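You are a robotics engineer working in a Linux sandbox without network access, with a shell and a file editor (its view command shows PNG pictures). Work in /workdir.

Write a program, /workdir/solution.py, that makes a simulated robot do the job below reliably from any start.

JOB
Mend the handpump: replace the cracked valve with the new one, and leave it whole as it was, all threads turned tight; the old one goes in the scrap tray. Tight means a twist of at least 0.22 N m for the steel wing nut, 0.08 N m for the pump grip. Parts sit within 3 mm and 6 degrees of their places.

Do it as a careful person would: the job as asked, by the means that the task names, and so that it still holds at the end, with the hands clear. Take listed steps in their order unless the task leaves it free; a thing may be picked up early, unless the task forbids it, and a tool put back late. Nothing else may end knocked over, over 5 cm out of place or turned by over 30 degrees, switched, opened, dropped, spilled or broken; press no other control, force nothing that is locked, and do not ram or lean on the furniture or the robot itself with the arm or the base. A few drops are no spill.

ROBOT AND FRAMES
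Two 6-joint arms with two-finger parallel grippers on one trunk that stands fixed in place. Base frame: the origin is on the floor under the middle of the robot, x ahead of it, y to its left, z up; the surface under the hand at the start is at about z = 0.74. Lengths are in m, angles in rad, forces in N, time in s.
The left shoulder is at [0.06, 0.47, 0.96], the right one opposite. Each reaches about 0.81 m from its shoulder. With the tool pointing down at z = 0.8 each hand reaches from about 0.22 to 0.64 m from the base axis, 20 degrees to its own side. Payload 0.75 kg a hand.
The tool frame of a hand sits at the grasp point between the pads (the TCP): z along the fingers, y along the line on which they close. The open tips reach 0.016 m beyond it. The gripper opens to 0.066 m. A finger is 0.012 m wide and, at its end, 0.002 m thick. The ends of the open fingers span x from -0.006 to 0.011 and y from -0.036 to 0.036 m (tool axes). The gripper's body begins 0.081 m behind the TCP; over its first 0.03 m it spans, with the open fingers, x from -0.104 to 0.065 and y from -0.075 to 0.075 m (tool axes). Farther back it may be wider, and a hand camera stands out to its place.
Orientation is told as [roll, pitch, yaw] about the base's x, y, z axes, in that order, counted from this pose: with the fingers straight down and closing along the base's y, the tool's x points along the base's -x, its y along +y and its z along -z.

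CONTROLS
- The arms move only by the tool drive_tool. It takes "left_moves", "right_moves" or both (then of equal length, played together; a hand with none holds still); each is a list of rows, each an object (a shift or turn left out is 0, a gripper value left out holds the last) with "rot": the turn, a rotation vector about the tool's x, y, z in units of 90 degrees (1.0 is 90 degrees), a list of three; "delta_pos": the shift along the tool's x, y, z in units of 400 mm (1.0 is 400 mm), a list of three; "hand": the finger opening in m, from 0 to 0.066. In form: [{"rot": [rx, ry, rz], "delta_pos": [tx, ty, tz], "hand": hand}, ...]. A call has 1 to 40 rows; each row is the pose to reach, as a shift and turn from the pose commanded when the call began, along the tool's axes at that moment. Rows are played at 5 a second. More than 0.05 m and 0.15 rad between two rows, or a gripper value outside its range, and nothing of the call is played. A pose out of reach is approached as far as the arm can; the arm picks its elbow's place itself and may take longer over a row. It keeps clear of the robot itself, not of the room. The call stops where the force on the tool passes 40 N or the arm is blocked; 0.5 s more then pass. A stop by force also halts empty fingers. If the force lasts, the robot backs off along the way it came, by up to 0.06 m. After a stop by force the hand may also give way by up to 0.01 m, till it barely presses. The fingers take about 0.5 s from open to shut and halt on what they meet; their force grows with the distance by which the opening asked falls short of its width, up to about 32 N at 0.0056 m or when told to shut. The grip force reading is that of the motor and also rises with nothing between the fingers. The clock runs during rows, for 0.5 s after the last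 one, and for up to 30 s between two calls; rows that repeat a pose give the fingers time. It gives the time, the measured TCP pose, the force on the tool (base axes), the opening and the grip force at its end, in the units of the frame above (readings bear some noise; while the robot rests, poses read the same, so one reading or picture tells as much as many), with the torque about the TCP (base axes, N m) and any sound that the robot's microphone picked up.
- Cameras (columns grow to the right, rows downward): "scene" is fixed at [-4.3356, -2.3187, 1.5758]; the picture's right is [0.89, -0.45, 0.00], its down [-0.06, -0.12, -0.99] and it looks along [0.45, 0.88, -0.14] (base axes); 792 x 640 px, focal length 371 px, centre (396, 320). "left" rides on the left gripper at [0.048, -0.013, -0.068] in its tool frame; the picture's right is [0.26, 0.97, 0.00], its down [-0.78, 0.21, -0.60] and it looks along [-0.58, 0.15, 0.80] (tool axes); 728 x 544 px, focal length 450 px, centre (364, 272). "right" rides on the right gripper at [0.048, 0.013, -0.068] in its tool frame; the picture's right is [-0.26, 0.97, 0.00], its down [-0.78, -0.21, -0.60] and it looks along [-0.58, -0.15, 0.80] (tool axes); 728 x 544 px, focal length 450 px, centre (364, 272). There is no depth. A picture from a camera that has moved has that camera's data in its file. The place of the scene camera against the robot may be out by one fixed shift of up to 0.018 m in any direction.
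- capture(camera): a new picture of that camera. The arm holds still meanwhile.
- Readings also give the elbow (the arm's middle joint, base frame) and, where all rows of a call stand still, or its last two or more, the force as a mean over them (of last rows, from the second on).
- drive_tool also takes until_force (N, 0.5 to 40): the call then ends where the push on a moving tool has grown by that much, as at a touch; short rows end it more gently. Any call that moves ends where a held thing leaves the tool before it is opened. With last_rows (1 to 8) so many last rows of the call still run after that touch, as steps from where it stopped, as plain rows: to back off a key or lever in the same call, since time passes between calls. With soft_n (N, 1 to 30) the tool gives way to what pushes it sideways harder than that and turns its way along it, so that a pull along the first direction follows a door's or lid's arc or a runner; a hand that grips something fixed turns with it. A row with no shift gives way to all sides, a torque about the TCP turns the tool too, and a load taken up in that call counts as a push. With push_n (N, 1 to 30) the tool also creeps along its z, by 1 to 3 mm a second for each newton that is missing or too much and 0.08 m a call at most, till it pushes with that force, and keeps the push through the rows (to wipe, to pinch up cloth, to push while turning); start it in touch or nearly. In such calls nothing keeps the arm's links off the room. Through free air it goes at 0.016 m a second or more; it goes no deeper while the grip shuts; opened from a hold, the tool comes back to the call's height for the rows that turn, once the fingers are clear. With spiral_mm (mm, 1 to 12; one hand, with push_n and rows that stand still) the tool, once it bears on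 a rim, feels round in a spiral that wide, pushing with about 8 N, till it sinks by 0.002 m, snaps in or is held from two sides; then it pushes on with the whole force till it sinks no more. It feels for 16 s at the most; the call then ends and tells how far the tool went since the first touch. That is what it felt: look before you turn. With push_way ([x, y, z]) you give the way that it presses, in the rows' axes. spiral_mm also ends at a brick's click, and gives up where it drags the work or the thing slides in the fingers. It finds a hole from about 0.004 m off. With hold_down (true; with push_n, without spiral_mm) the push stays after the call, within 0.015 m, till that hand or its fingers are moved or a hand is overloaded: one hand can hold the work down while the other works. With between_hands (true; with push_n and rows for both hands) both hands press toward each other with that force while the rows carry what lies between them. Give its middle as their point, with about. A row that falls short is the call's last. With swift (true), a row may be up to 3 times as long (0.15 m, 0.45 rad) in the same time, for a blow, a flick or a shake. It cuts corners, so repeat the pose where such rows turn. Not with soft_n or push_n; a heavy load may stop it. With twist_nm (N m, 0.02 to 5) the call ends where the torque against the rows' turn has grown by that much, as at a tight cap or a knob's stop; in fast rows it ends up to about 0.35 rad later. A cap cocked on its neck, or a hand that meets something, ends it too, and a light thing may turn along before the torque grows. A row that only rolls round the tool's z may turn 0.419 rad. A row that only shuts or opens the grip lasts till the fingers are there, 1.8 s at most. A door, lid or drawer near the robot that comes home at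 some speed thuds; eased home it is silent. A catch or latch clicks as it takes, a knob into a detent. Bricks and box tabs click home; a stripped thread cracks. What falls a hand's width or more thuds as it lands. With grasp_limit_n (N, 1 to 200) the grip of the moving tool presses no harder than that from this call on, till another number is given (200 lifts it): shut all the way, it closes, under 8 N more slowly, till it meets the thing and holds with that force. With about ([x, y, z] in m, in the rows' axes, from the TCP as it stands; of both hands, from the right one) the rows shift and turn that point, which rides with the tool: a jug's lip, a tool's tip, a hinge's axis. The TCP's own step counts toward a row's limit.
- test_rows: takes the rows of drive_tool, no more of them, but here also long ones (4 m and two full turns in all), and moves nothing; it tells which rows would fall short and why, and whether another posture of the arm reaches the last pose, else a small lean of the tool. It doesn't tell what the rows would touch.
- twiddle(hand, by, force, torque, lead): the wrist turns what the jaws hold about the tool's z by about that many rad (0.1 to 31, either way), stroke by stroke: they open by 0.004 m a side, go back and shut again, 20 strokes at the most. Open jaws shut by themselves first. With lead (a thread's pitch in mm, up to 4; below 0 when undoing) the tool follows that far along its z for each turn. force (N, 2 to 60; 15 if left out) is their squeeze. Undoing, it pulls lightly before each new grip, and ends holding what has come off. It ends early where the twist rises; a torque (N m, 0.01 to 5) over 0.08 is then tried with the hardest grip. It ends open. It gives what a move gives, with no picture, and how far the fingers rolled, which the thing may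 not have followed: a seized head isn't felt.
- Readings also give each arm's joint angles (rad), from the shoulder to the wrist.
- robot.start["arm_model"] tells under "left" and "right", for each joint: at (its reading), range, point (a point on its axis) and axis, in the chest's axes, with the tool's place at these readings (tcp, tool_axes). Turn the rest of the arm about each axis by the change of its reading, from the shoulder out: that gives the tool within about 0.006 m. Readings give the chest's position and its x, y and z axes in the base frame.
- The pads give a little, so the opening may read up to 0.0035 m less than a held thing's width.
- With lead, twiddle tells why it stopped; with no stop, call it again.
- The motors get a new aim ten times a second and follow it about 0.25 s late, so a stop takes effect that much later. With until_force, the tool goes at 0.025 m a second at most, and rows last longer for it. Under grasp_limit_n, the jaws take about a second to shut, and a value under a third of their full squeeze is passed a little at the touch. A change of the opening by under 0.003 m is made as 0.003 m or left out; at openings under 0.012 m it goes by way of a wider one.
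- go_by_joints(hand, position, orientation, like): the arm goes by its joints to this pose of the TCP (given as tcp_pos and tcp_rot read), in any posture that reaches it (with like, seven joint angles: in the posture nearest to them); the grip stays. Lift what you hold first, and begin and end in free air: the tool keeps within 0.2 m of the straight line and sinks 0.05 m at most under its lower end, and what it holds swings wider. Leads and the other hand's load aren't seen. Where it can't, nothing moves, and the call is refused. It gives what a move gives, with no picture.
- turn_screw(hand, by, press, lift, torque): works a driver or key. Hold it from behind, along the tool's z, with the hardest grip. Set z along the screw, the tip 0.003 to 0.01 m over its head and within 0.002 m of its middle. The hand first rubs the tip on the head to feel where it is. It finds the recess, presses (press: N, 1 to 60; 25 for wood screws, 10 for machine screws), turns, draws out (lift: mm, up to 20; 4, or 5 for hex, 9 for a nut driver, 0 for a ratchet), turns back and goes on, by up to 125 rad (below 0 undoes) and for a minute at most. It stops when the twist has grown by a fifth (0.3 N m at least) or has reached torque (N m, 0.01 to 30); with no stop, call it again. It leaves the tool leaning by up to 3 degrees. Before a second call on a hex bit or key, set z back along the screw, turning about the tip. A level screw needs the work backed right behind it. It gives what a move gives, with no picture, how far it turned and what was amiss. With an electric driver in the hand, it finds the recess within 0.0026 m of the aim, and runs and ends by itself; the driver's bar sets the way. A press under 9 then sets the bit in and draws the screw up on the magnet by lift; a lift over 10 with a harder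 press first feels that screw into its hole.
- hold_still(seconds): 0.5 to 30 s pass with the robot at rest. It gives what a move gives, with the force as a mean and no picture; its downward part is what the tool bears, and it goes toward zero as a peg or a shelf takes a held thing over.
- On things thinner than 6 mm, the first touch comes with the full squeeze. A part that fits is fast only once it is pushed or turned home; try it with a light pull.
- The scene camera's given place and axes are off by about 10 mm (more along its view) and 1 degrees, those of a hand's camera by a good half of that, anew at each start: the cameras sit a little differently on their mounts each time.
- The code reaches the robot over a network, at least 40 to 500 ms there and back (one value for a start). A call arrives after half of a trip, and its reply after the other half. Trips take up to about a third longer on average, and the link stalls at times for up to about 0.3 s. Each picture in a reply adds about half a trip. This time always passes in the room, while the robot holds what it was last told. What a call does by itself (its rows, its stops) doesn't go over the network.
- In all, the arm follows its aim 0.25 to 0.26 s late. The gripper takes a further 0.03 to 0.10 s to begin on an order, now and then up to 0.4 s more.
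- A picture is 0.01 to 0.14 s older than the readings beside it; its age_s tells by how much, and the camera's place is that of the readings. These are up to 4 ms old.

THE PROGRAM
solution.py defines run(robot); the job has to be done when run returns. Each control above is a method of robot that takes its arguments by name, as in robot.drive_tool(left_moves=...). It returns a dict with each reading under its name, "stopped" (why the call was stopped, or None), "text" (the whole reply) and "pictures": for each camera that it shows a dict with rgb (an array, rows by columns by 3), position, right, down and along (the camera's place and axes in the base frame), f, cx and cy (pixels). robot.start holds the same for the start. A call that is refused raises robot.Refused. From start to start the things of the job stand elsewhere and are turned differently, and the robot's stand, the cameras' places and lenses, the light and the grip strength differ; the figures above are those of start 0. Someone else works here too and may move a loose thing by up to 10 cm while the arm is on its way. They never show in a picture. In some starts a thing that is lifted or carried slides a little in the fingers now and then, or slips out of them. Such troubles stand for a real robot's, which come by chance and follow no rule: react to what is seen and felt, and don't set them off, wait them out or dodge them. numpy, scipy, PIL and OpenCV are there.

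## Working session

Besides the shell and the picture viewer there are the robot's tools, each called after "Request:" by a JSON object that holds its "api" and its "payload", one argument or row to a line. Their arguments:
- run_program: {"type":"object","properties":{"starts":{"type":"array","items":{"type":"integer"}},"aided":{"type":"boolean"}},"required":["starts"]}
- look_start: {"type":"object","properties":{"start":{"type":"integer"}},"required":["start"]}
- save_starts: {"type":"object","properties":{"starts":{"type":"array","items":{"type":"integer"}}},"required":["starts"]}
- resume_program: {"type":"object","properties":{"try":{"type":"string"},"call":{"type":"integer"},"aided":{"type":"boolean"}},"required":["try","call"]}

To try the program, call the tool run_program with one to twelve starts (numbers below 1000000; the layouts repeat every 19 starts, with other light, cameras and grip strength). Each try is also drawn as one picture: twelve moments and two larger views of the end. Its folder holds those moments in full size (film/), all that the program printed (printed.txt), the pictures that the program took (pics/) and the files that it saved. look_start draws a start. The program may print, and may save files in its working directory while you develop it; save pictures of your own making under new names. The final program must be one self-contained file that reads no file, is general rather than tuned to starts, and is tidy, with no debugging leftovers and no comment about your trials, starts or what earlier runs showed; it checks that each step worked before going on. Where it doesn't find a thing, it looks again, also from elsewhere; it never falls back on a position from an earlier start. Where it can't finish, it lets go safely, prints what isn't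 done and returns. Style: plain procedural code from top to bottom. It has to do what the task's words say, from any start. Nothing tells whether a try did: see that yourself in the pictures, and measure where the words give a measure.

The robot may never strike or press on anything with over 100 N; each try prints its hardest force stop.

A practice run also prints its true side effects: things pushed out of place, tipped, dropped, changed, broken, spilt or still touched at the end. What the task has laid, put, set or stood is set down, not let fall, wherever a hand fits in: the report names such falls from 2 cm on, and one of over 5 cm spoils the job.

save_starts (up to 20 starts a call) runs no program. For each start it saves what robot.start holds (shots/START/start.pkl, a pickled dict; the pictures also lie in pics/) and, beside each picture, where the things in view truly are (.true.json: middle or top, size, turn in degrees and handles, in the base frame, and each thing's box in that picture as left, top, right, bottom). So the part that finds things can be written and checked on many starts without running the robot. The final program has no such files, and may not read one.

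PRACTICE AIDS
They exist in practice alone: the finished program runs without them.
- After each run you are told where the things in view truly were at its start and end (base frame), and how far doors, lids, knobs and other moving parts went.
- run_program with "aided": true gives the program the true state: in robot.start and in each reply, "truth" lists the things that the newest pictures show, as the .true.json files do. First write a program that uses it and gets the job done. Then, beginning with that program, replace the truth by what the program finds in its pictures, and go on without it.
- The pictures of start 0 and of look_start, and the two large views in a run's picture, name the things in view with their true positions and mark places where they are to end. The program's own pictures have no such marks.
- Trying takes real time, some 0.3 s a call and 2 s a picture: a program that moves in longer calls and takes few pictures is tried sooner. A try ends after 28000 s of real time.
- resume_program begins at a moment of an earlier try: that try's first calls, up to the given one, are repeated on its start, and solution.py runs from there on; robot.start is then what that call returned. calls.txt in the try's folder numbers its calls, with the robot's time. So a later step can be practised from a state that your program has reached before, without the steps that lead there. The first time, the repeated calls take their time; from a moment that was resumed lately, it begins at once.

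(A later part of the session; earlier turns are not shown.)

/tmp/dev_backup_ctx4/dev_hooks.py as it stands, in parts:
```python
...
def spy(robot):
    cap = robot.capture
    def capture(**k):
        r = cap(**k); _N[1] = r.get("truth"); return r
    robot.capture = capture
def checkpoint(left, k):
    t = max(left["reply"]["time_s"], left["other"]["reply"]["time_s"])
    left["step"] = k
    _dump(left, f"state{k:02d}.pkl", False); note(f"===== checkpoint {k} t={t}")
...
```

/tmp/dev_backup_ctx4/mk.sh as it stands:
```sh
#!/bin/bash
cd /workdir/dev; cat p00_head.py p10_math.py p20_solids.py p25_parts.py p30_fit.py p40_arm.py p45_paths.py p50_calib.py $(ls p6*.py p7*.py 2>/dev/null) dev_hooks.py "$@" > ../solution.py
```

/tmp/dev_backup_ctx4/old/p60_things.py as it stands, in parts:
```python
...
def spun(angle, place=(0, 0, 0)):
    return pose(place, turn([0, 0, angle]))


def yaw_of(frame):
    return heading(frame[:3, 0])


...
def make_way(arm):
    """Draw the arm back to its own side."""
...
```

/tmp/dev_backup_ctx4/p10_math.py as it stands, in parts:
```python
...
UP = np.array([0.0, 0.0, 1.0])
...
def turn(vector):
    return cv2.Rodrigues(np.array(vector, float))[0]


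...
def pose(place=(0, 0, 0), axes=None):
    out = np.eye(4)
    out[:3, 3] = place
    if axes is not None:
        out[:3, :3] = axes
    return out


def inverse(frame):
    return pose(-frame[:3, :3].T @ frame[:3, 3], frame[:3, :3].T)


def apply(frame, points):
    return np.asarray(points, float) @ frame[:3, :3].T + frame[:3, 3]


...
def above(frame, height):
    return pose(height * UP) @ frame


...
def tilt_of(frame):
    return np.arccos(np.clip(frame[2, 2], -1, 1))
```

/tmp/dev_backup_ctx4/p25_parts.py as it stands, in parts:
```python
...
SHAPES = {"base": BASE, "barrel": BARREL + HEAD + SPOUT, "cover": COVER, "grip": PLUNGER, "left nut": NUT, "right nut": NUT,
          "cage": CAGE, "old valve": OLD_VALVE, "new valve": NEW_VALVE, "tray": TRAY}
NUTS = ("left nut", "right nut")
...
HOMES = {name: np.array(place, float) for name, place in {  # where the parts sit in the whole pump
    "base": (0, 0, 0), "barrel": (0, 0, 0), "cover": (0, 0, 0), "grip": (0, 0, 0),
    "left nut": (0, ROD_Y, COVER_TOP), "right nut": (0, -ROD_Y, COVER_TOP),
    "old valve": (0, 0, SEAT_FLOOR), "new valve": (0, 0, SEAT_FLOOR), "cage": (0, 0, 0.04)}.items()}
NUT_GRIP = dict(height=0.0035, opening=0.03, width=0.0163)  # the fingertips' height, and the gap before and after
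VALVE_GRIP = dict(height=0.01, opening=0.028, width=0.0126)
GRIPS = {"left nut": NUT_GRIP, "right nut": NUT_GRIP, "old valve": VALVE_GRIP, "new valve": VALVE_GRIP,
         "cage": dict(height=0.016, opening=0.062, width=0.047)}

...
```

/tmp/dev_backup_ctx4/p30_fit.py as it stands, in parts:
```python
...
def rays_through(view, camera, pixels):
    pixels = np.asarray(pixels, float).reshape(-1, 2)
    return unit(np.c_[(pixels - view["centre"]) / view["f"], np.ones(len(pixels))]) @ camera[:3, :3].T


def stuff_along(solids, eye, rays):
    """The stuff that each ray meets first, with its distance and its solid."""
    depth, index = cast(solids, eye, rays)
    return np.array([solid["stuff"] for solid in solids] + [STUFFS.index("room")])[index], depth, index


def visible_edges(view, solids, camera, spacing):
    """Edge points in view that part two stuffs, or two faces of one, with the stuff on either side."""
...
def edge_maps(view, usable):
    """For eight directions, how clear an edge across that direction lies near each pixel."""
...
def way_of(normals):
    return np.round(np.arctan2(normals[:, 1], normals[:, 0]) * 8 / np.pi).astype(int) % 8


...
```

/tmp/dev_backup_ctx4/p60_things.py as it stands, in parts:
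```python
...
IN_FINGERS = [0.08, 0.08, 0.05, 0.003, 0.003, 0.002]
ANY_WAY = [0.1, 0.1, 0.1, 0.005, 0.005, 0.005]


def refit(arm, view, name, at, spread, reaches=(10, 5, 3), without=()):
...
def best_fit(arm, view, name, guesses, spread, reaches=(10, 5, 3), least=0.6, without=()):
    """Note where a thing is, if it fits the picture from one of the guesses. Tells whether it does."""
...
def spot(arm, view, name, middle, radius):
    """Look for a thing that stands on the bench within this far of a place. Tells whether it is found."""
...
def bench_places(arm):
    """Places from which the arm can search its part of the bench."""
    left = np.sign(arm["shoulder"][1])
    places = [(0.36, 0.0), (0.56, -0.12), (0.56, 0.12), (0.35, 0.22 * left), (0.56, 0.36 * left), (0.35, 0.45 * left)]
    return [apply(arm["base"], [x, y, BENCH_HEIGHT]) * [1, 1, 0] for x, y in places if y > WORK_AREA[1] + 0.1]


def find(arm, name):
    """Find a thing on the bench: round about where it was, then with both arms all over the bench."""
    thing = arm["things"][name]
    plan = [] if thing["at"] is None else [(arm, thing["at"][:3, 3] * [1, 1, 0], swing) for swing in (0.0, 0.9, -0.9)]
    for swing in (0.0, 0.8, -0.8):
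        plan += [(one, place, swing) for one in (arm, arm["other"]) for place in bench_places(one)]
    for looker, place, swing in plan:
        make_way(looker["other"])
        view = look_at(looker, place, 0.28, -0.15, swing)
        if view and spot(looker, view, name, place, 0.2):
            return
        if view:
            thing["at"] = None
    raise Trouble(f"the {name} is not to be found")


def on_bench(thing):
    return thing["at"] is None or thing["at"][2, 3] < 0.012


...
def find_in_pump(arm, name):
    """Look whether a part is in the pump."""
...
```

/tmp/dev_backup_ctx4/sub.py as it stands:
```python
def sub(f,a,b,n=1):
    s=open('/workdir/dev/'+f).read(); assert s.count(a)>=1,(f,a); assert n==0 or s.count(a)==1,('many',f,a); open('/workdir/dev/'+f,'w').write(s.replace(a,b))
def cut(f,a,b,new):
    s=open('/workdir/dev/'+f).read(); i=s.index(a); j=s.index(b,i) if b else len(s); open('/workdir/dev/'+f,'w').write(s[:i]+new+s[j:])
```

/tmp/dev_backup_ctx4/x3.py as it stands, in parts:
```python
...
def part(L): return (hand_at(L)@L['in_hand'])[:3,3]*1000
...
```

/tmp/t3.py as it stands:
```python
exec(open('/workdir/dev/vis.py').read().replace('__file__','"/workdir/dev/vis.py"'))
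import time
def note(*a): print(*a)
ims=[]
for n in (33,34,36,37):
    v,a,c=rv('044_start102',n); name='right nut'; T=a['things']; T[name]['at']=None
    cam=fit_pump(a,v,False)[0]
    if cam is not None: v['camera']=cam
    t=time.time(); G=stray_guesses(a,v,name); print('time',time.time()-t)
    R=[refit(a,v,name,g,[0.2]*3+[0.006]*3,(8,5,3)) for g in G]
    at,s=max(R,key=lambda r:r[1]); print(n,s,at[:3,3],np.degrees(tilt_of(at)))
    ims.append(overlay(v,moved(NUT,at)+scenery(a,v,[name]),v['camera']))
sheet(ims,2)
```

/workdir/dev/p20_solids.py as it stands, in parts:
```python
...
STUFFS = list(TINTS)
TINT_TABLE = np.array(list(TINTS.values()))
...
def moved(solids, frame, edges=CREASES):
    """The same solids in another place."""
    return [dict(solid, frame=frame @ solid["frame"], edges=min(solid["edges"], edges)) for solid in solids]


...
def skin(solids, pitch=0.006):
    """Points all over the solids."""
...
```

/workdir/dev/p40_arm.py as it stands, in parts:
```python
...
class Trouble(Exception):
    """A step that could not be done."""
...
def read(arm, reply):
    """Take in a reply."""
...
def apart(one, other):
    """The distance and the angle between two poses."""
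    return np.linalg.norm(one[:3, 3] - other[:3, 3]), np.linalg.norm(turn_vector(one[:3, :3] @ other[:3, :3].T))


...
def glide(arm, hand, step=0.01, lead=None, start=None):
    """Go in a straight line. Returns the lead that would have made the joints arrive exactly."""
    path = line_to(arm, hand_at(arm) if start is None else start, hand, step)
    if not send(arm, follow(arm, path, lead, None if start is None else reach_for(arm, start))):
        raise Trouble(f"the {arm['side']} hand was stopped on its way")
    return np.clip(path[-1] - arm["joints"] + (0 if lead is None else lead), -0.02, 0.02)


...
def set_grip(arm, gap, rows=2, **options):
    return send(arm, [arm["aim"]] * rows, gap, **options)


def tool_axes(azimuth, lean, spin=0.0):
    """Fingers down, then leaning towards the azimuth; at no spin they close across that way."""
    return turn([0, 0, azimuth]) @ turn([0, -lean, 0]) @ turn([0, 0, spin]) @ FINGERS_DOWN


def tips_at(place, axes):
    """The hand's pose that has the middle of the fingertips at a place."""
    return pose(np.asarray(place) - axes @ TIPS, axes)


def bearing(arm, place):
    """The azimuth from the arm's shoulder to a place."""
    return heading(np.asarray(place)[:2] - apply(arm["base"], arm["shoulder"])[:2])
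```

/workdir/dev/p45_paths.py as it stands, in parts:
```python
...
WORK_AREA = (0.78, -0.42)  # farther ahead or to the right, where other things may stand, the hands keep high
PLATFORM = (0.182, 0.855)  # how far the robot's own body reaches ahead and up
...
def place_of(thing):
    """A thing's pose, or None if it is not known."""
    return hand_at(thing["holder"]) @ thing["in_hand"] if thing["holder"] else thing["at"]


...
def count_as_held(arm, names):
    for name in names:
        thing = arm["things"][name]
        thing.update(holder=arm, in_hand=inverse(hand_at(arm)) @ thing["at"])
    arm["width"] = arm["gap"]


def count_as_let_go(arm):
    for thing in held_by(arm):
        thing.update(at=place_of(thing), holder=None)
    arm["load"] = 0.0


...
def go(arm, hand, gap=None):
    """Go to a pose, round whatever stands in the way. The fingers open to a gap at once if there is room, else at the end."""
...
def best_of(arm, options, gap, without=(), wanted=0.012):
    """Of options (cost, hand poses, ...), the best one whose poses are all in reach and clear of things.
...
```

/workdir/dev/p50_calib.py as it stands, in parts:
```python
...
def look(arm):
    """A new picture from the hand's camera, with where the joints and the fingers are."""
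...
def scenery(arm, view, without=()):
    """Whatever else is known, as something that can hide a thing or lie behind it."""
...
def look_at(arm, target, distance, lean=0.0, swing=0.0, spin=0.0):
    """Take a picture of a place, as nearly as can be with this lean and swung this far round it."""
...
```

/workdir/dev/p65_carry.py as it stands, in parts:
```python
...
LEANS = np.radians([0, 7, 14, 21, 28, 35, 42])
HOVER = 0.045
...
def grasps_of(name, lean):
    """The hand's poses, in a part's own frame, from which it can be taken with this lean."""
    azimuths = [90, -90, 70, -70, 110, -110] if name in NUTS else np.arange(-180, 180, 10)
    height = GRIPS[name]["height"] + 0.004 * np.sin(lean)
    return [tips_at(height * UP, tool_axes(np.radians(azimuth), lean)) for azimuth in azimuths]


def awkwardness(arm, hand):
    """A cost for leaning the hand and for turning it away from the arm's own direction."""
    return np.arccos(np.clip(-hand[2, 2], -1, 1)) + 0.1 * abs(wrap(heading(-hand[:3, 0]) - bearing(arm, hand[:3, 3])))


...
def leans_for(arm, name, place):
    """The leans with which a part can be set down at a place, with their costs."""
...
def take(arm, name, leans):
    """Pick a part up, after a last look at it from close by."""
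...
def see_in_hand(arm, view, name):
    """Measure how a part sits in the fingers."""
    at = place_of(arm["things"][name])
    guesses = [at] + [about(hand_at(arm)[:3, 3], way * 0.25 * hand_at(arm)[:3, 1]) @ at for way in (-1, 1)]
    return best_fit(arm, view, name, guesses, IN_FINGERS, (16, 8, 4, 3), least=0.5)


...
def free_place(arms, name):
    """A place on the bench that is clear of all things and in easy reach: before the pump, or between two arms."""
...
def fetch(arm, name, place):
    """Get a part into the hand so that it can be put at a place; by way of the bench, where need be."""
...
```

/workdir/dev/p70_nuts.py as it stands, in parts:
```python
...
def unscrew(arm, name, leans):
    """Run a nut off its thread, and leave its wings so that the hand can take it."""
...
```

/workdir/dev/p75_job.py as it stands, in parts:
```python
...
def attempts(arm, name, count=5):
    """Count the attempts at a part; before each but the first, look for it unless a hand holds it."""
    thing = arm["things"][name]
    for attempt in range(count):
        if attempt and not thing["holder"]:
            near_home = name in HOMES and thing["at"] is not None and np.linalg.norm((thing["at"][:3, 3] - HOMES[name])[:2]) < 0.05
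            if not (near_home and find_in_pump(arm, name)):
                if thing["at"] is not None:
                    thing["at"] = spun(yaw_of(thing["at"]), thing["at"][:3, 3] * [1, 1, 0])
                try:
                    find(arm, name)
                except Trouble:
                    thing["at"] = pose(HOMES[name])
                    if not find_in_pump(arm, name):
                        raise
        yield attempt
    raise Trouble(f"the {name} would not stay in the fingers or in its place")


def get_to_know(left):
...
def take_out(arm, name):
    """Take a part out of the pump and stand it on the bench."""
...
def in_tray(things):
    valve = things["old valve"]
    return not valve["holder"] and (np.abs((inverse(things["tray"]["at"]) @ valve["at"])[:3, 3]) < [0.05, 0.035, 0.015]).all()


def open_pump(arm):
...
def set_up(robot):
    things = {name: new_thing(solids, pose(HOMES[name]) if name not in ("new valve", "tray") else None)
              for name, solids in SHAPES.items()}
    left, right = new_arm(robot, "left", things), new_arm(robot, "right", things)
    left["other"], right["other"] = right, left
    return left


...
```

```bash
cd /workdir/dev; cat > /workdir/dev/p62_strays.py <<'EOF'
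# ---------------------------------------------------------------- parts that have fallen

def stencils(view, name):
    """A part in all attitudes, 0.2 m before the camera: its poses, and points with the layer that each should lie on.

    The points are in pixels from the middle, as at a distance of 1 m. The layers are those of `evidence`.
    """
    solids = [dict(solid, stuff=STUFFS.index("steel")) for solid in SHAPES[name]] if name in NUTS else SHAPES[name]
    points, poses, offsets, layers = skin(solids, 0.003), [], [], []
    some = lambda rows, count: rows[np.linspace(0, len(rows) - 1, count).astype(int)]
    for step in range(110):
        for roll in np.radians(np.arange(0, 180, 22.5)) if name in NUTS else [0.0]:
            axes = turn(2.4 * step * UP) @ turn([0, np.arccos(1 - (step + 0.5) / 55), 0]) @ turn(roll * UP)
            poses.append(pose(0.2 * UP - axes @ points.mean(0), axes))
            _, pixels, normals, before, after = visible_edges(view, moved(solids, poses[-1]), np.eye(4), 4.0)
            outward = 1 * (after == STUFFS.index("room")) - (before == STUFFS.index("room"))
            inside, outside = (some((pixels + way * outward[:, None] * normals)[outward != 0], 20) for way in (-5, 9))
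            offsets.append(np.vstack([some(pixels, 60), inside, outside]))
            layers.append(np.r_[way_of(some(normals, 60)), [8] * 20, [9] * 20])
    return poses, 0.2 * (np.array(offsets) - view["centre"]), np.array(layers)


def evidence(view, name, stuffs, usable):
    """Eight layers of edges, one that tells where the picture has a part's colour and one where it has that of the stuffs."""
    like = lambda tints: np.clip(1.6 - np.abs(view["tint"][..., :1] - tints).min(2) / 0.11, -1, 1)
    own = TINT_TABLE[[solid["stuff"] for solid in SHAPES[name]], 0]
    return np.vstack([edge_maps(view, usable), [like(own), like(TINT_TABLE[stuffs, :1])]]).astype(np.float32)


def stray_guesses(arm, view, name):
    """Poses, in any attitude and resting on anything that is known, at which the picture shows a part."""
    thing, camera, cell, margin = arm["things"][name], view["camera"], 4, 300
    shape, size = tuple(view["size"][::-1] // cell), tuple(int(n) for n in view["size"])
    enlarged = lambda cells: cv2.resize(cells.reshape(shape).astype(np.uint8), size, interpolation=cv2.INTER_NEAREST)
    pixels = np.dstack(np.indices(shape)[::-1]).reshape(-1, 2) * cell + cell // 2
    rays = rays_through(view, camera, pixels)
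    stuffs, depth, index = stuff_along(scenery(arm, view, [name]), camera[:3, 3], rays)
    x, y, _ = apply(inverse(arm["base"]), camera[:3, 3] + np.minimum(depth, 9)[:, None] * rays).T
    free = np.isin(stuffs, [STUFFS.index(stuff) for stuff in ("wood", "board", "blue")])
    free &= (x > PLATFORM[0]) & (x < WORK_AREA[0] - 0.06) & (y > WORK_AREA[1])
    plain = cv2.morphologyEx(index.reshape(shape).astype(np.float32), cv2.MORPH_GRADIENT, np.ones((2, 2))).ravel() == 0
    maps = evidence(view, name, enlarged(stuffs), enlarged(free & plain))
    promise = cv2.blur(maps[:8].max(0) * (cv2.dilate(maps[8], np.ones((5, 5))) > 0), (41, 41))
    promise *= np.clip(cv2.blur(maps[9], (101, 101)) + 0.3, 0, 0.6)
    nearest = cv2.erode(np.where(free, depth, 9.0).reshape(shape), np.ones((9, 9))).ravel()
    if "stencils" not in thing:
        thing["stencils"] = stencils(view, name)
    poses, offsets, layers = thing["stencils"]
    maps, found = np.pad(maps, ((0, 0), (margin, margin), (margin, margin))), []
    cells = np.argsort(-promise[pixels[:, 1], pixels[:, 0]])[:2500]
    for distance in 0.09 * 1.06 ** np.arange(29):
        columns, rows = np.moveaxis(margin + 1 + offsets / distance, 2, 0).astype(int)
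        stencil = np.ravel_multi_index((layers, rows, columns), maps.shape)
        for i in cells[(np.abs(np.c_[depth, nearest][cells] - 0.012 - distance) < 0.03 * distance).any(1)]:
            scores = maps.take(stencil + pixels[i, 1] * maps.shape[2] + pixels[i, 0]).mean(1)
            found.append((scores.max(), above(poses[scores.argmax()], distance - 0.2), rays[i]))
    guesses = []
    for score, at, ray in sorted(found, key=lambda item: -item[0])[:400]:
        at = pose(camera[:3, 3], turn(np.cross(camera[:3, 2], ray)) @ camera[:3, :3]) @ at
        if all(apart(at, other)[0] > 0.015 or apart(at, other)[1] > 0.6 for _, other in guesses):
            guesses.append((score, at))
    note("strays", [(round(float(s), 2), np.round(a[:3, 3], 3), round(np.degrees(tilt_of(a)))) for s, a in guesses[:10]])  #dev
    return [at for _, at in guesses[:10]]
EOF
python /tmp/t3.py 2>&1 | cut -c1-330
```

```text
sight 0.79 194 off [-0.1897  0.1504 -1.1165] 0.37
strays [(0.49, array([0.192, 0.091, 0.012]), 82), (0.49, array([0.197, 0.185, 0.014]), 87), (0.46, array([ 0.008, -0.054,  0.177]), 106), (0.46, array([-0.008, -0.039,  0.181]), 129), (0.46, array([-0.008, -0.041,  0.174]), 114), (0.45, array([ 0.006, -0.044,  0.17 ]), 71), (0.45, array([ 0.01 , -0.044,  0.173]), 102), (0.45, ar
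time 14.034122228622437
refit right nut 0.19 7 0.05 [194.5482  88.9477  13.9797] yaw -139.2 moved [ 2.3206 -1.9596  2.3888] [ 7.9806  2.9276 -1.6661]
refit right nut 0.18 3 0.02 [193.866  187.5575  13.8458] yaw 41.0 moved [-3.1062  2.4474 -0.0751] [-0.1652 -1.3772 -0.769 ]
refit right nut 0.29 41 0.03 [  6.5165 -53.5914 175.0207] yaw 90.9 moved [-1.6477 -0.0696 -2.336 ] [ 0.5731  5.066  -0.2517]
refit right nut 0.25 34 0.01 [ -5.0764 -37.2108 177.2966] yaw 166.4 moved [ 2.6682  1.7533 -4.0205] [ 1.4528 -4.6226 -1.3525]
refit right nut 0.15 16 0.01 [ -7.987  -39.9978 172.8857] yaw -165.6 moved [ 0.0427  0.5518 -1.3266] [  2.7693 -12.4308  -2.6203]
refit right nut 0.17 31 0.06 [  7.9089 -45.0268 165.8825] yaw -67.7 moved [ 1.9664 -1.0831 -4.339 ] [-13.0581   0.0968   3.6543]
refit right nut 0.37 22 0.03 [  9.013  -44.5472 170.4392] yaw 159.0 moved [-1.3953 -0.7577 -2.6421] [-3.1489  2.6679  2.645 ]
refit right nut 0.12 22 0.0 [  1.9424 -38.9858 164.6998] yaw -120.6 moved [ 1.4216 -0.0456  0.2707] [ 5.5779 -6.5592  2.3339]
refit right nut 0.07 22 0.04 [  1.7601 -39.5203 166.3201] yaw 178.0 moved [ 2.4711 -0.161  -1.3038] [-0.1888 -5.8678 -4.9395]
refit right nut 0.0 0 0.0 [ 78.2361 201.9258   3.7838] yaw 137.1 moved [0. 0. 0.] [0. 0. 0.]
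33 0.0 [0.1945 0.0889 0.014 ] 90.16089922216172
sight 0.87 536 off [0.0017 0.6415 0.2222] 0.23
strays [(0.65, array([ 0.007, -0.057,  0.167]), 93), (0.62, array([ 0.008, -0.055,  0.178]), 88), (0.61, array([ 0.012, -0.054,  0.163]), 68), (0.6, array([ 0.003, -0.054,  0.172]), 68), (0.57, array([-0.005, -0.054,  0.171]), 76), (0.56, array([ 0.003, -0.058,  0.176]), 90), (0.54, array([-0.014, -0.11 ,  0.016]), 69), (0.54, a
time 12.15376591682434
refit right nut 0.85 40 0.01 [  7.9245 -56.0011 164.4048] yaw 148.0 moved [ 0.9392  0.6846 -2.931 ] [9.0072 8.5531 4.7846]
refit right nut 0.28 29 0.02 [  7.3457 -57.7921 177.2437] yaw -8.2 moved [-0.5889 -2.8257 -0.9753] [ 3.5749  0.2009 -3.6394]
refit right nut 0.45 30 0.03 [ 11.8052 -53.923  159.707 ] yaw -167.2 moved [ 0.2402 -0.029  -3.2913] [ 9.0055 -6.8902 -6.7278]
refit right nut 0.41 32 0.01 [  2.7917 -55.3937 169.8473] yaw 1.1 moved [ 0.0575 -0.9926 -2.0032] [ 1.0731 -6.7866 -1.0717]
refit right nut 0.53 49 0.01 [ -4.2442 -53.4681 170.1539] yaw -34.6 moved [ 1.0105  0.0644 -0.883 ] [-4.1879 -1.6941  2.4824]
refit right nut 0.8 66 0.01 [ -0.4822 -56.6771 174.1164] yaw 154.3 moved [-3.2448  1.3544 -1.9524] [ -5.3645 -13.2962  -9.2949]
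refit right nut 0.6 21 0.01 [ -16.1416 -109.5596   14.945 ] yaw -93.1 moved [-2.1994 -0.0295 -1.0924] [ 0.4896 -1.9437 -0.4343]
refit right nut 0.29 13 0.0 [   5.1733 -104.8682   28.915 ] yaw 115.5 moved [ 0.6828  3.9734 -0.5425] [-4.3396 -0.256   1.5035]
refit right nut 0.33 30 0.01 [  0.5237 -34.0496 172.227 ] yaw 159.5 moved [ 0.3906 -0.6274 -1.6922] [ 1.216  -5.855  -2.0308]
refit right nut 0.06 3 0.15 [ 131.558  -207.7163   40.5841] yaw -147.5 moved [-0.6339  4.3159 -2.1288] [ 2.2396 -0.9666  4.5183]
34 0.803030303030303 [-0.0005 -0.0567  0.1741] 89.71220247886794
sight 0.85 280 off [0.6751 0.2962 0.3541] 0.24
strays [(0.63, array([ 0.064, -0.246,  0.049]), 70), (0.61, array([ 0.071, -0.233,  0.039]), 70), (0.6, array([ 0.124, -0.215,  0.035]), 47), (0.6, array([ 0.111, -0.211,  0.036]), 55), (0.6, array([ 0.105, -0.212,  0.046]), 115), (0.6, array([ 0.077, -0.229,  0.051]), 120), (0.6, array([ 0.126, -0.205,  0.039]), 56), (0.59, arr
time 11.081315755844116
refit right nut 0.39 15 0.07 [  65.1373 -245.5896   49.4918] yaw 106.5 moved [1.2646 0.0411 0.4591] [ 0.3338 -1.4058 -0.9784]
refit right nut 0.32 5 0.08 [  70.1236 -233.8279   39.0551] yaw 130.3 moved [-0.9802 -0.4281  0.1483] [ 0.4014 -0.4287 -0.9876]
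refit right nut 0.11 11 0.18 [ 124.3192 -212.8092   33.0504] yaw -115.1 moved [ 0.1694  2.2295 -1.9928] [1.0622 2.2806 2.2414]
refit right nut 0.37 13 0.11 [ 110.2498 -209.0862   34.2306] yaw 125.7 moved [-0.4116  1.6604 -1.6735] [ 3.8363 -5.2356 -5.1385]
refit right nut 0.2 10 0.14 [ 105.8954 -208.3667   42.6824] yaw -94.3 moved [ 1.2238  3.7224 -3.0414] [ 2.4766 -1.4847 -2.9325]
refit right nut 0.71 24 0.07 [  78.1467 -228.4138   50.7266] yaw -179.1 moved [ 1.5253  0.7757 -0.4792] [ 1.2502 -9.1504 -3.5353]
refit right nut 0.25 11 0.1 [ 130.6156 -203.1145   40.2668] yaw 127.1 moved [4.7273 1.8915 1.104 ] [ 1.826  -3.2883 -3.4188]
refit right nut 0.24 13 0.12 [  77.5589 -239.7259   38.0229] yaw -170.5 moved [ 1.4954  0.5059 -0.2442] [ 2.2281 -0.7166 -7.5952]
refit right nut 0.32 10 0.12 [ 130.9362 -207.8361   53.59  ] yaw 81.2 moved [-0.5676  0.3213 -0.5759] [-1.0966 -0.9293 -1.3444]
refit right nut 0.21 8 0.09 [  77.6141 -222.6423   40.9041] yaw -63.4 moved [-0.1426 -0.119   0.6412] [1.8429 3.4766 0.722 ]
36 0.0 [ 0.0651 -0.2456  0.0495] 68.73535019324603
sight 0.87 562 off [-0.0399 -0.1723  0.0117] 0.08
strays [(0.67, array([ 0.075, -0.264,  0.029]), 100), (0.66, array([ 0.075, -0.26 ,  0.027]), 113), (0.66, array([ 0.066, -0.239,  0.04 ]), 101), (0.65, array([ 0.081, -0.279,  0.022]), 51), (0.65, array([ 0.064, -0.242,  0.041]), 142), (0.65, array([ 0.068, -0.272,  0.035]), 112), (0.64, array([ 0.071, -0.271,  0.033]), 133), (
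time 13.264368534088135
refit right nut 0.39 10 0.08 [  77.1882 -263.6793   31.1451] yaw 176.0 moved [2.3393 0.021  1.9719] [-1.2929  3.2457  0.804 ]
refit right nut 0.76 21 0.08 [  77.1327 -262.0121   32.0247] yaw -168.4 moved [ 2.3089 -2.0039  4.6741] [ 4.5563  3.2038 -4.9994]
refit right nut 0.57 13 0.09 [  67.5172 -240.5099   41.9074] yaw -174.5 moved [ 1.0426 -1.1647  2.398 ] [ 2.0319 -3.8546 -2.3049]
refit right nut 0.41 31 0.09 [  83.726  -279.6998   24.6418] yaw -148.8 moved [ 2.3237 -0.7395  3.0507] [ 3.7309 -4.3428 -3.1788]
refit right nut 0.2 10 0.1 [  63.236  -245.0139   43.5719] yaw 15.8 moved [-1.0349 -3.4758  2.1307] [1.0677 0.1798 4.7779]
refit right nut 0.64 19 0.08 [  71.2907 -272.863    38.7822] yaw -168.8 moved [ 3.698  -0.6042  3.5631] [ 5.7388 -1.2228 -4.6302]
refit right nut 0.43 18 0.09 [  73.901  -270.7815   35.2243] yaw -36.5 moved [2.6953 0.0234 2.279 ] [0.1648 2.2294 0.2828]
refit right nut 0.41 23 0.09 [  79.9194 -280.9612   25.2104] yaw 151.7 moved [-0.6739 -1.6428  1.8192] [ 3.516  -0.1995 -1.2138]
refit right nut 0.47 27 0.1 [  72.8576 -295.3499   33.3555] yaw 169.6 moved [-2.2068 -3.2847  2.556 ] [ 4.5776 -0.0552 -0.0664]
refit right nut 0.22 9 0.08 [  68.0675 -280.5224   38.9045] yaw -1.1 moved [ 1.2411 -0.3438  1.6225] [ 2.7076  1.7385 -1.8409]
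37 0.0 [ 0.0772 -0.2637  0.0311] 99.12668432190766
```

```bash
cd /workdir/dev; git -C /workdir status >/dev/null 2>&1 || (cd /workdir/dev && git init -q . 2>/dev/null; git add p*.py dev_hooks.py >/dev/null 2>&1; git -c user.name=a -c user.email=a@b commit -qm base 2>/dev/null; echo gitinit $?); cat > /tmp/ed.py <<'EOF'
import sys,os; sys.path.insert(0,'/workdir/dev')
from sub import *
s=open('/workdir/dev/p62_strays.py').read()
os.rename('/workdir/dev/p62_strays.py','/workdir/dev/p67_fallen.py')
cut('p67_fallen.py','def stray_guesses(',None,'''def fallen_guesses(arm, view, name, middle, radius):
    """Poses near a place, in any attitude and resting on anything that is known, at which the picture shows a part."""
    thing, camera, cell, margin = arm["things"][name], view["camera"], 4, 300
    shape, size = tuple(view["size"][::-1] // cell), tuple(int(n) for n in view["size"])
    enlarged = lambda cells: cv2.resize(cells.reshape(shape).astype(np.uint8), size, interpolation=cv2.INTER_NEAREST)
    pixels = np.dstack(np.indices(shape)[::-1]).reshape(-1, 2) * cell + cell // 2
    rays = rays_through(view, camera, pixels)
    stuffs, depth, index = stuff_along(scenery(arm, view, [name]), camera[:3, 3], rays)
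    x, y, z = apply(inverse(arm["base"]), camera[:3, 3] + np.minimum(depth, 9)[:, None] * rays).T
    free = np.isin(stuffs, [STUFFS.index(stuff) for stuff in ("board", "blue") + (() if name in NUTS else ("steel",))])
    free |= (index == 0) & (x > PLATFORM[0]) & (x < WORK_AREA[0] - 0.06) & (y > WORK_AREA[1])
    plain = cv2.morphologyEx(index.reshape(shape).astype(np.float32), cv2.MORPH_GRADIENT, np.ones((2, 2))).ravel() == 0
    maps = evidence(view, name, enlarged(stuffs), enlarged(free & plain))
    promise = cv2.blur(maps[:8].max(0) * (cv2.dilate(maps[8], np.ones((5, 5))) > 0), (41, 41))
    promise *= np.clip(cv2.blur(maps[9], (101, 101)) + 0.3, 0, 0.6)
    depths = np.c_[depth, cv2.erode(np.where(free, depth, 9.0).reshape(shape), np.ones((15, 15))).ravel()].clip(0, 9) - 0.012
    depths[np.linalg.norm(camera[:3, 3] + depths[..., None] * rays[:, None] - middle, axis=2) > radius] = 0
    cells = np.argsort(-promise[pixels[:, 1], pixels[:, 0]] * depths.any(1))[:2500]
    if "stencils" not in thing:
        thing["stencils"] = stencils(view, name)
    poses, offsets, layers = thing["stencils"]
    maps, found, guesses = np.pad(maps, ((0, 0), (margin, margin), (margin, margin))), [], []
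    for distance in 0.09 * 1.06 ** np.arange(29):
        columns, rows = np.moveaxis(margin + 0.5 + offsets / distance, 2, 0).astype(int)
        stencil = np.ravel_multi_index((layers, rows, columns), maps.shape)
        for i in cells[(np.abs(depths[cells] - distance) < 0.03 * distance + 0.002).any(1)]:
            scores = maps.take(stencil + pixels[i, 1] * maps.shape[2] + pixels[i, 0]).mean(1)
            found.append((scores.max(), above(poses[scores.argmax()], distance - 0.2), rays[i]))
    for score, at, ray in sorted(found, key=lambda item: -item[0])[:400]:
        at = pose(camera[:3, 3], turn(np.cross(camera[:3, 2], ray)) @ camera[:3, :3]) @ at
        if score > 0.35 and all(apart(at, other)[0] > 0.015 or apart(at, other)[1] > 0.5 for _, other in guesses):
            guesses.append((score, at))
    note("fallen", [(round(float(s), 2), np.round(a[:3, 3] * 1000), round(np.degrees(tilt_of(a)))) for s, a in guesses[:6]])  #dev
    return [at for _, at in guesses[:12]]


def spot_fallen(arm, view, name, middle):
    """Look for a part in any attitude: in this picture, then from close by where it seems to be. Tells whether it is found."""
    places = []
    for guess in fallen_guesses(arm, view, name, middle, 0.3):
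        place = apply(guess, GRIPS[name]["waist"] * UP)
        if all(np.linalg.norm(place - other) > 0.04 for other in places):
            places.append(place)
    for place, swing in itertools.product(places[:2], (0.0, 1.0)):
        view = look_at(arm, place, 0.18, 0.0, swing)
        if view and best_fit(arm, view, name, fallen_guesses(arm, view, name, place, 0.04), FALLEN, (10, 6, 4, 3), 0.7):
            return True
    return False


def stands(thing):
    return abs(thing["at"][2, 3]) < 0.006 and tilt_of(thing["at"]) < 0.2


def way_to_right(arm, name):
    """The best way to take a fallen part so that the hand can then turn it upright: (cost, hand poses, opening), or None."""
    thing, grip = arm["things"][name], GRIPS[name]
    at, points = thing["at"], apply(thing["at"], thing["skin"])
    usual, across = [at @ grasp for lean in LEANS for grasp in grasps_of(name, lean)], []
    for azimuth, lean in itertools.product(np.radians(np.arange(0, 360, 10)), np.r_[LEANS, -LEANS[1:]]):
        axes, waist = tool_axes(azimuth, lean), apply(at, grip["waist"] * UP)
        depth = min((waist[2] - points[:, 2].min() - 0.005 * abs(np.sin(lean))) / np.cos(lean), 0.009)
        if tilt_of(at) > 0.3 and not 0.1 < abs(axes[:, 1] @ at[:3, 2]) < 0.99:
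            across.append(tips_at(waist + depth * axes[:, 2], axes))
    ways = []
    for hands, opening in ((usual, grip["opening"]), (across, grip["span"])):
        tilts = [min(tilt_of(pose(axes=tool_axes(0, lean)) @ inverse(hand) @ at) for lean in TURNS) for hand in hands]
        ways.append(best_of(arm, [(2 * max(tilt - 0.15, 0) + awkwardness(arm, hand), [above(hand, 0.003), above(hand, HOVER)],
                                   hand, opening) for tilt, hand in zip(tilts, hands)], opening, [name], 0.006))
    return min(filter(None, ways), key=lambda way: way[0], default=None)


def stand_up(arm, name):
    """Take a fallen part, and put it on the bench as nearly upright as the hand can turn it."""
    thing = arm["things"][name]
    ways = [(way, one) for one in (arm, arm["other"]) for way in [way_to_right(one, name)] if way]
    if not ways:
        raise Trouble(f"no hand can get at the {name} where it has fallen")
    (_, (_, over), hand, opening), arm = min(ways, key=lambda item: item[0][0] + 0.5 * (item[1]["side"] == "right"))
    note("stand up", name, arm["side"], "tilt", np.degrees(tilt_of(thing["at"])), "lean", np.degrees(np.arccos(-hand[2, 2])), opening)  #dev
    make_way(arm["other"])
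    go(arm, over, opening)
    glide(arm, hand, 0.003, glide(arm, above(hand, 0.012), 0.008))
    set_grip(arm, 0.0)
    if arm["gap"] < 0.008:
        set_grip(arm, opening)
        return glide(arm, over, 0.012)
    count_as_held(arm, [name])
    glide(arm, over, 0.006)
    see_in_hand(arm, look(arm), name)
    place, options = free_place([arm] if arm["side"] == "left" else [arm, arm["other"]], name), []
    for azimuth, lean in itertools.product(np.radians(np.arange(0, 360, 15)), TURNS):
        at = pose(axes=tool_axes(azimuth, lean)) @ thing["in_hand"]
        hand = pose(place - [*at[:2, 3], apply(at, thing["skin"])[:, 2].min() - 0.001], tool_axes(azimuth, lean))
        options.append((3 * tilt_of(at) + 0.5 * awkwardness(arm, hand), [hand, above(hand, HOVER)]))
    way = best_of(arm, options, opening, wanted=0.006)
    if way is None:
        raise Trouble(f"the {name} cannot be put on the bench as it is held")
    go(arm, way[1][1])
    glide(arm, way[1][0], 0.004)
    note("put with tilt", np.degrees(tilt_of(place_of(thing))))  #dev
    count_as_let_go(arm)
    set_grip(arm, opening)
    glide(arm, above(way[1][0], HOVER), 0.012)


def recover(arm, name):
    """Find a part that may have moved or fallen. Unless it is in the pump or the tray, it ends standing on the bench."""
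    thing = arm["things"][name]
    for _ in range(6):
        near_home = thing["at"] is not None and np.linalg.norm((thing["at"][:3, 3] - HOMES[name])[:2]) < 0.05
        if near_home and find_in_pump(arm, name):
            return
        try:
            find(arm, name, fallen=True)
        except Trouble:
            thing["at"] = pose(HOMES[name])
            if find_in_pump(arm, name):
                return
            raise
        if stands(thing) or (name == "old valve" and in_tray(arm["things"])):
            return
        try:
            stand_up(arm, name)
        except Slipped as slip:
            print(slip)
    raise Trouble(f"the {name} does not come to stand upright")
''')
sub('p67_fallen.py','''# ---------------------------------------------------------------- parts that have fallen
''','''# ---------------------------------------------------------------- parts that have fallen

FALLEN = [0.2, 0.2, 0.2, 0.006, 0.006, 0.006]
TURNS = np.radians(np.arange(-42, 43, 7))  # the leans with which a hand can set a part on the bench

''')
sub('p25_parts.py','''NUT_GRIP = dict(height=0.0035, opening=0.03, width=0.0163)  # the fingertips' height, and the gap before and after
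VALVE_GRIP = dict(height=0.01, opening=0.028, width=0.0126)
''','''# The fingertips' height, and the gap before and after; then the height and the gap for taking a part that has fallen over.
NUT_GRIP = dict(height=0.0035, opening=0.03, width=0.0163, waist=0.013, span=0.054)
VALVE_GRIP = dict(height=0.01, opening=0.028, width=0.0126, waist=0.002, span=0.054)
''')
sub('p25_parts.py','width=0.047)}','width=0.047, waist=0.016, span=0.062)}')
cut('p60_things.py','def find(arm, name):','def on_bench(','''def find(arm, name, fallen=False):
    """Find a thing: round about where it was, then with both arms all over the bench. One that has fallen, on the pump too."""
    thing, plan = arm["things"][name], []
    if thing["at"] is not None:
        thing["at"] = spun(yaw_of(thing["at"]), thing["at"][:3, 3] * [1, 1, 0])
        plan += [(arm, thing["at"][:3, 3], swing) for swing in (0.0, 0.9, -0.9)]
    if fallen:
        left = arm if arm["side"] == "left" else arm["other"]
        plan[1:1] = [(left, np.array(place), swing) for place, swing in PUMP_ROUND]
    for swing in (0.0, 0.8, -0.8):
        plan += [(one, place, swing) for one in (arm, arm["other"]) for place in bench_places(one)]
    for looker, place, swing in plan:
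        make_way(looker["other"])
        view = look_at(looker, place, 0.28, -0.15, swing)
        if view and spot(looker, view, name, place, 0.2):
            return
        if view:
            thing["at"] = None
        if view and fallen and spot_fallen(looker, view, name, place):
            return
    raise Trouble(f"the {name} is not to be found")


''')
sub('p60_things.py','''ANY_WAY = [0.1, 0.1, 0.1, 0.005, 0.005, 0.005]
''','''ANY_WAY = [0.1, 0.1, 0.1, 0.005, 0.005, 0.005]
PUMP_ROUND = [((0, 0, 0.12), 0.0), ((-0.06, -0.08, 0.02), 0.9), ((0.04, 0.1, 0.02), -0.9)]  # places to look at, and swings
''')
cut('p75_job.py','        if attempt and not thing["holder"]:','        yield attempt','''        if attempt and not arm["things"][name]["holder"]:
            recover(arm, name)
''')
sub('p75_job.py','''    thing = arm["things"][name]
    for attempt in range(count):''','''    for attempt in range(count):''')
EOF
python /tmp/ed.py; cat mk.sh; cat > x4.py <<'EOF'


def drop(arm, name, rng, kind):
    thing = arm["things"][name]
    place = free_place([arm], name)
    if name in NUTS:
        unscrew(arm, name, leans_for(arm, name, place))
    fetch(arm, name, place)
    options = []
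    for _ in range(400):
        y = rng.choice([-1, 1]) if name not in NUTS else np.sign(HOMES[name][1])
        spot_ = {"cover": [rng.uniform(-0.015, 0.015), y * rng.uniform(0.04, 0.07), rng.uniform(0.19, 0.21)],
                 "flange": [rng.uniform(-0.06, -0.025), y * rng.uniform(0.03, 0.08), rng.uniform(0.12, 0.21)],
                 "seat": [rng.uniform(-0.04, 0.04), rng.uniform(-0.03, 0.03), rng.uniform(0.07, 0.15)],
                 "bench": [rng.uniform(-0.2, -0.12), rng.uniform(-0.08, 0.08), rng.uniform(0.06, 0.15)]}[kind]
        lean = rng.uniform(0.9, 1.4) if kind == "bench" else rng.uniform(0, 0.5)
        axes = tool_axes(bearing(arm, spot_) + rng.uniform(-0.8, 0.8), lean)
        options.append((rng.uniform(), [pose(spot_ - axes @ thing["in_hand"][:3, 3], axes)]))
    way = best_of(arm, options, GRIPS[name]["opening"] + 0.004)
    go(arm, way[1][0])
    note("DROP", name, kind, place_of(thing)[:3, 3] * 1000, np.degrees(tilt_of(place_of(thing))))
    count_as_let_go(arm)
    set_grip(arm, GRIPS[name]["opening"] + 0.004)
    t = arm["reply"]["time_s"]
    try:
        recover(arm, name)
        note("RECOVERED", name, thing["at"][:3, 3] * 1000, np.degrees(tilt_of(thing["at"])), "after", max(a["reply"]["time_s"] for a in (arm, arm["other"])) - t)
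        print("recovered", name, kind)
    except Trouble as trouble:
        note("NOT RECOVERED", name, traceback.format_exc())
        print("NOT recovered", name, kind, trouble)
        return False
    return True


def run(robot):
    spy(robot)
    left = set_up(robot)
    rng = np.random.default_rng(int(np.asarray(robot.start["pictures"]["left"]["rgb"]).sum()))
    get_to_know(left)
    checkpoint(left, 1)
    try:
        for name in NUTS:
            if not drop(left, name, rng, rng.choice(["cover", "flange", "bench"])):
                return
            take_out(left, name)
        checkpoint(left, 3)
        open_pump(left)
        checkpoint(left, 4)
        for name in ("cage", "old valve", "new valve"):
            if not drop(left, name, rng, rng.choice(["seat", "flange", "bench"])):
                return
            take_out(left, name)
    except Trouble:
        note(traceback.format_exc())
        print("trouble")
EOF
cd ..; sed -i 's/p65_carry.py/p65_carry.py p67_fallen.py/; s/p65_carry /p65_carry p67_fallen /' dev/mk.sh; cat dev/mk.sh; bash dev/mk.sh x4.py; python dev/lint.py | grep -v unused
```

```text
gitinit 127
#!/bin/bash
cd /workdir/dev; cat p00_head.py p10_math.py p20_solids.py p25_parts.py p30_fit.py p40_arm.py p45_paths.py p50_calib.py $(ls p6*.py p7*.py 2>/dev/null) dev_hooks.py "$@" > ../solution.py
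#!/bin/bash
cd /workdir/dev; cat p00_head.py p10_math.py p20_solids.py p25_parts.py p30_fit.py p40_arm.py p45_paths.py p50_calib.py $(ls p6*.py p7*.py 2>/dev/null) dev_hooks.py "$@" > ../solution.py
```

```bash
cd /workdir; ls; ls dev; wc -l dev/p*.py dev/x4.py dev/dev_hooks.py; cat dev/x4.py
```

```text
__pycache__
dev
pics
runs
shots
solution.py
start0
v
ba.py
ba0.npy
ba0.py
bench.py
body0.py
dev_hooks.py
e1.py
e2.py
e3.py
fin.py
fing0.py
fing1.py
helix.py
inhand.py
kerr.py
kerr2.py
kin0.py
lib0.py
lint.py
m1.py
m2.py
m3.py
m4.py
m5.py
m6.py
m7.py
m8.py
m9.py
mk.sh
model0.py
old
p00_head.py
p10_math.py
p20_solids.py
p25_parts.py
p30_fit.py
p40_arm.py
p45_paths.py
p50_calib.py
p60_things.py
p65_carry.py
p67_fallen.py
p70_nuts.py
p72_stack.py
p75_job.py
probes.py
pump1.pkl
pump1.py
pump2.pkl
pump2.py
pump3.pkl
pump3.py
rect0.py
s.py
sub.py
tw.py
vis.py
x0.py
x1.py
x2.py
x3.py
x4.py
x5.py
x6.py
x7.py
x8.py
x9.py
     8 dev/p00_head.py
    66 dev/p10_math.py
   173 dev/p20_solids.py
   103 dev/p25_parts.py
   192 dev/p30_fit.py
   249 dev/p40_arm.py
   194 dev/p45_paths.py
   214 dev/p50_calib.py
   142 dev/p60_things.py
   188 dev/p65_carry.py
   160 dev/p67_fallen.py
   182 dev/p70_nuts.py
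   276 dev/p72_stack.py
   206 dev/p75_job.py
     7 dev/probes.py
    45 dev/pump1.py
    13 dev/pump2.py
    47 dev/pump3.py
    56 dev/x4.py
    54 dev/dev_hooks.py
  2575 total


def drop(arm, name, rng, kind):
    thing = arm["things"][name]
    place = free_place([arm], name)
    if name in NUTS:
        unscrew(arm, name, leans_for(arm, name, place))
    fetch(arm, name, place)
    options = []
    for _ in range(400):
        y = rng.choice([-1, 1]) if name not in NUTS else np.sign(HOMES[name][1])
        spot_ = {"cover": [rng.uniform(-0.015, 0.015), y * rng.uniform(0.04, 0.07), rng.uniform(0.19, 0.21)],
                 "flange": [rng.uniform(-0.06, -0.025), y * rng.uniform(0.03, 0.08), rng.uniform(0.12, 0.21)],
                 "seat": [rng.uniform(-0.04, 0.04), rng.uniform(-0.03, 0.03), rng.uniform(0.07, 0.15)],
                 "bench": [rng.uniform(-0.2, -0.12), rng.uniform(-0.08, 0.08), rng.uniform(0.06, 0.15)]}[kind]
        lean = rng.uniform(0.9, 1.4) if kind == "bench" else rng.uniform(0, 0.5)
        axes = tool_axes(bearing(arm, spot_) + rng.uniform(-0.8, 0.8), lean)
        options.append((rng.uniform(), [pose(spot_ - axes @ thing["in_hand"][:3, 3], axes)]))
    way = best_of(arm, options, GRIPS[name]["opening"] + 0.004)
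    go(arm, way[1][0])
    note("DROP", name, kind, place_of(thing)[:3, 3] * 1000, np.degrees(tilt_of(place_of(thing))))
    count_as_let_go(arm)
    set_grip(arm, GRIPS[name]["opening"] + 0.004)
    t = arm["reply"]["time_s"]
    try:
        recover(arm, name)
        note("RECOVERED", name, thing["at"][:3, 3] * 1000, np.degrees(tilt_of(thing["at"])), "after", max(a["reply"]["time_s"] for a in (arm, arm["other"])) - t)
        print("recovered", name, kind)
    except Trouble as trouble:
        note("NOT RECOVERED", name, traceback.format_exc())
        print("NOT recovered", name, kind, trouble)
        return False
    return True


def run(robot):
    spy(robot)
    left = set_up(robot)
    rng = np.random.default_rng(int(np.asarray(robot.start["pictures"]["left"]["rgb"]).sum()))
    get_to_know(left)
    checkpoint(left, 1)
    try:
        for name in NUTS:
            if not drop(left, name, rng, rng.choice(["cover", "flange", "bench"])):
                return
            take_out(left, name)
        checkpoint(left, 3)
        open_pump(left)
        checkpoint(left, 4)
        for name in ("cage", "old valve", "new valve"):
            if not drop(left, name, rng, rng.choice(["seat", "flange", "bench"])):
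                return
            take_out(left, name)
    except Trouble:
        note(traceback.format_exc())
        print("trouble")
```

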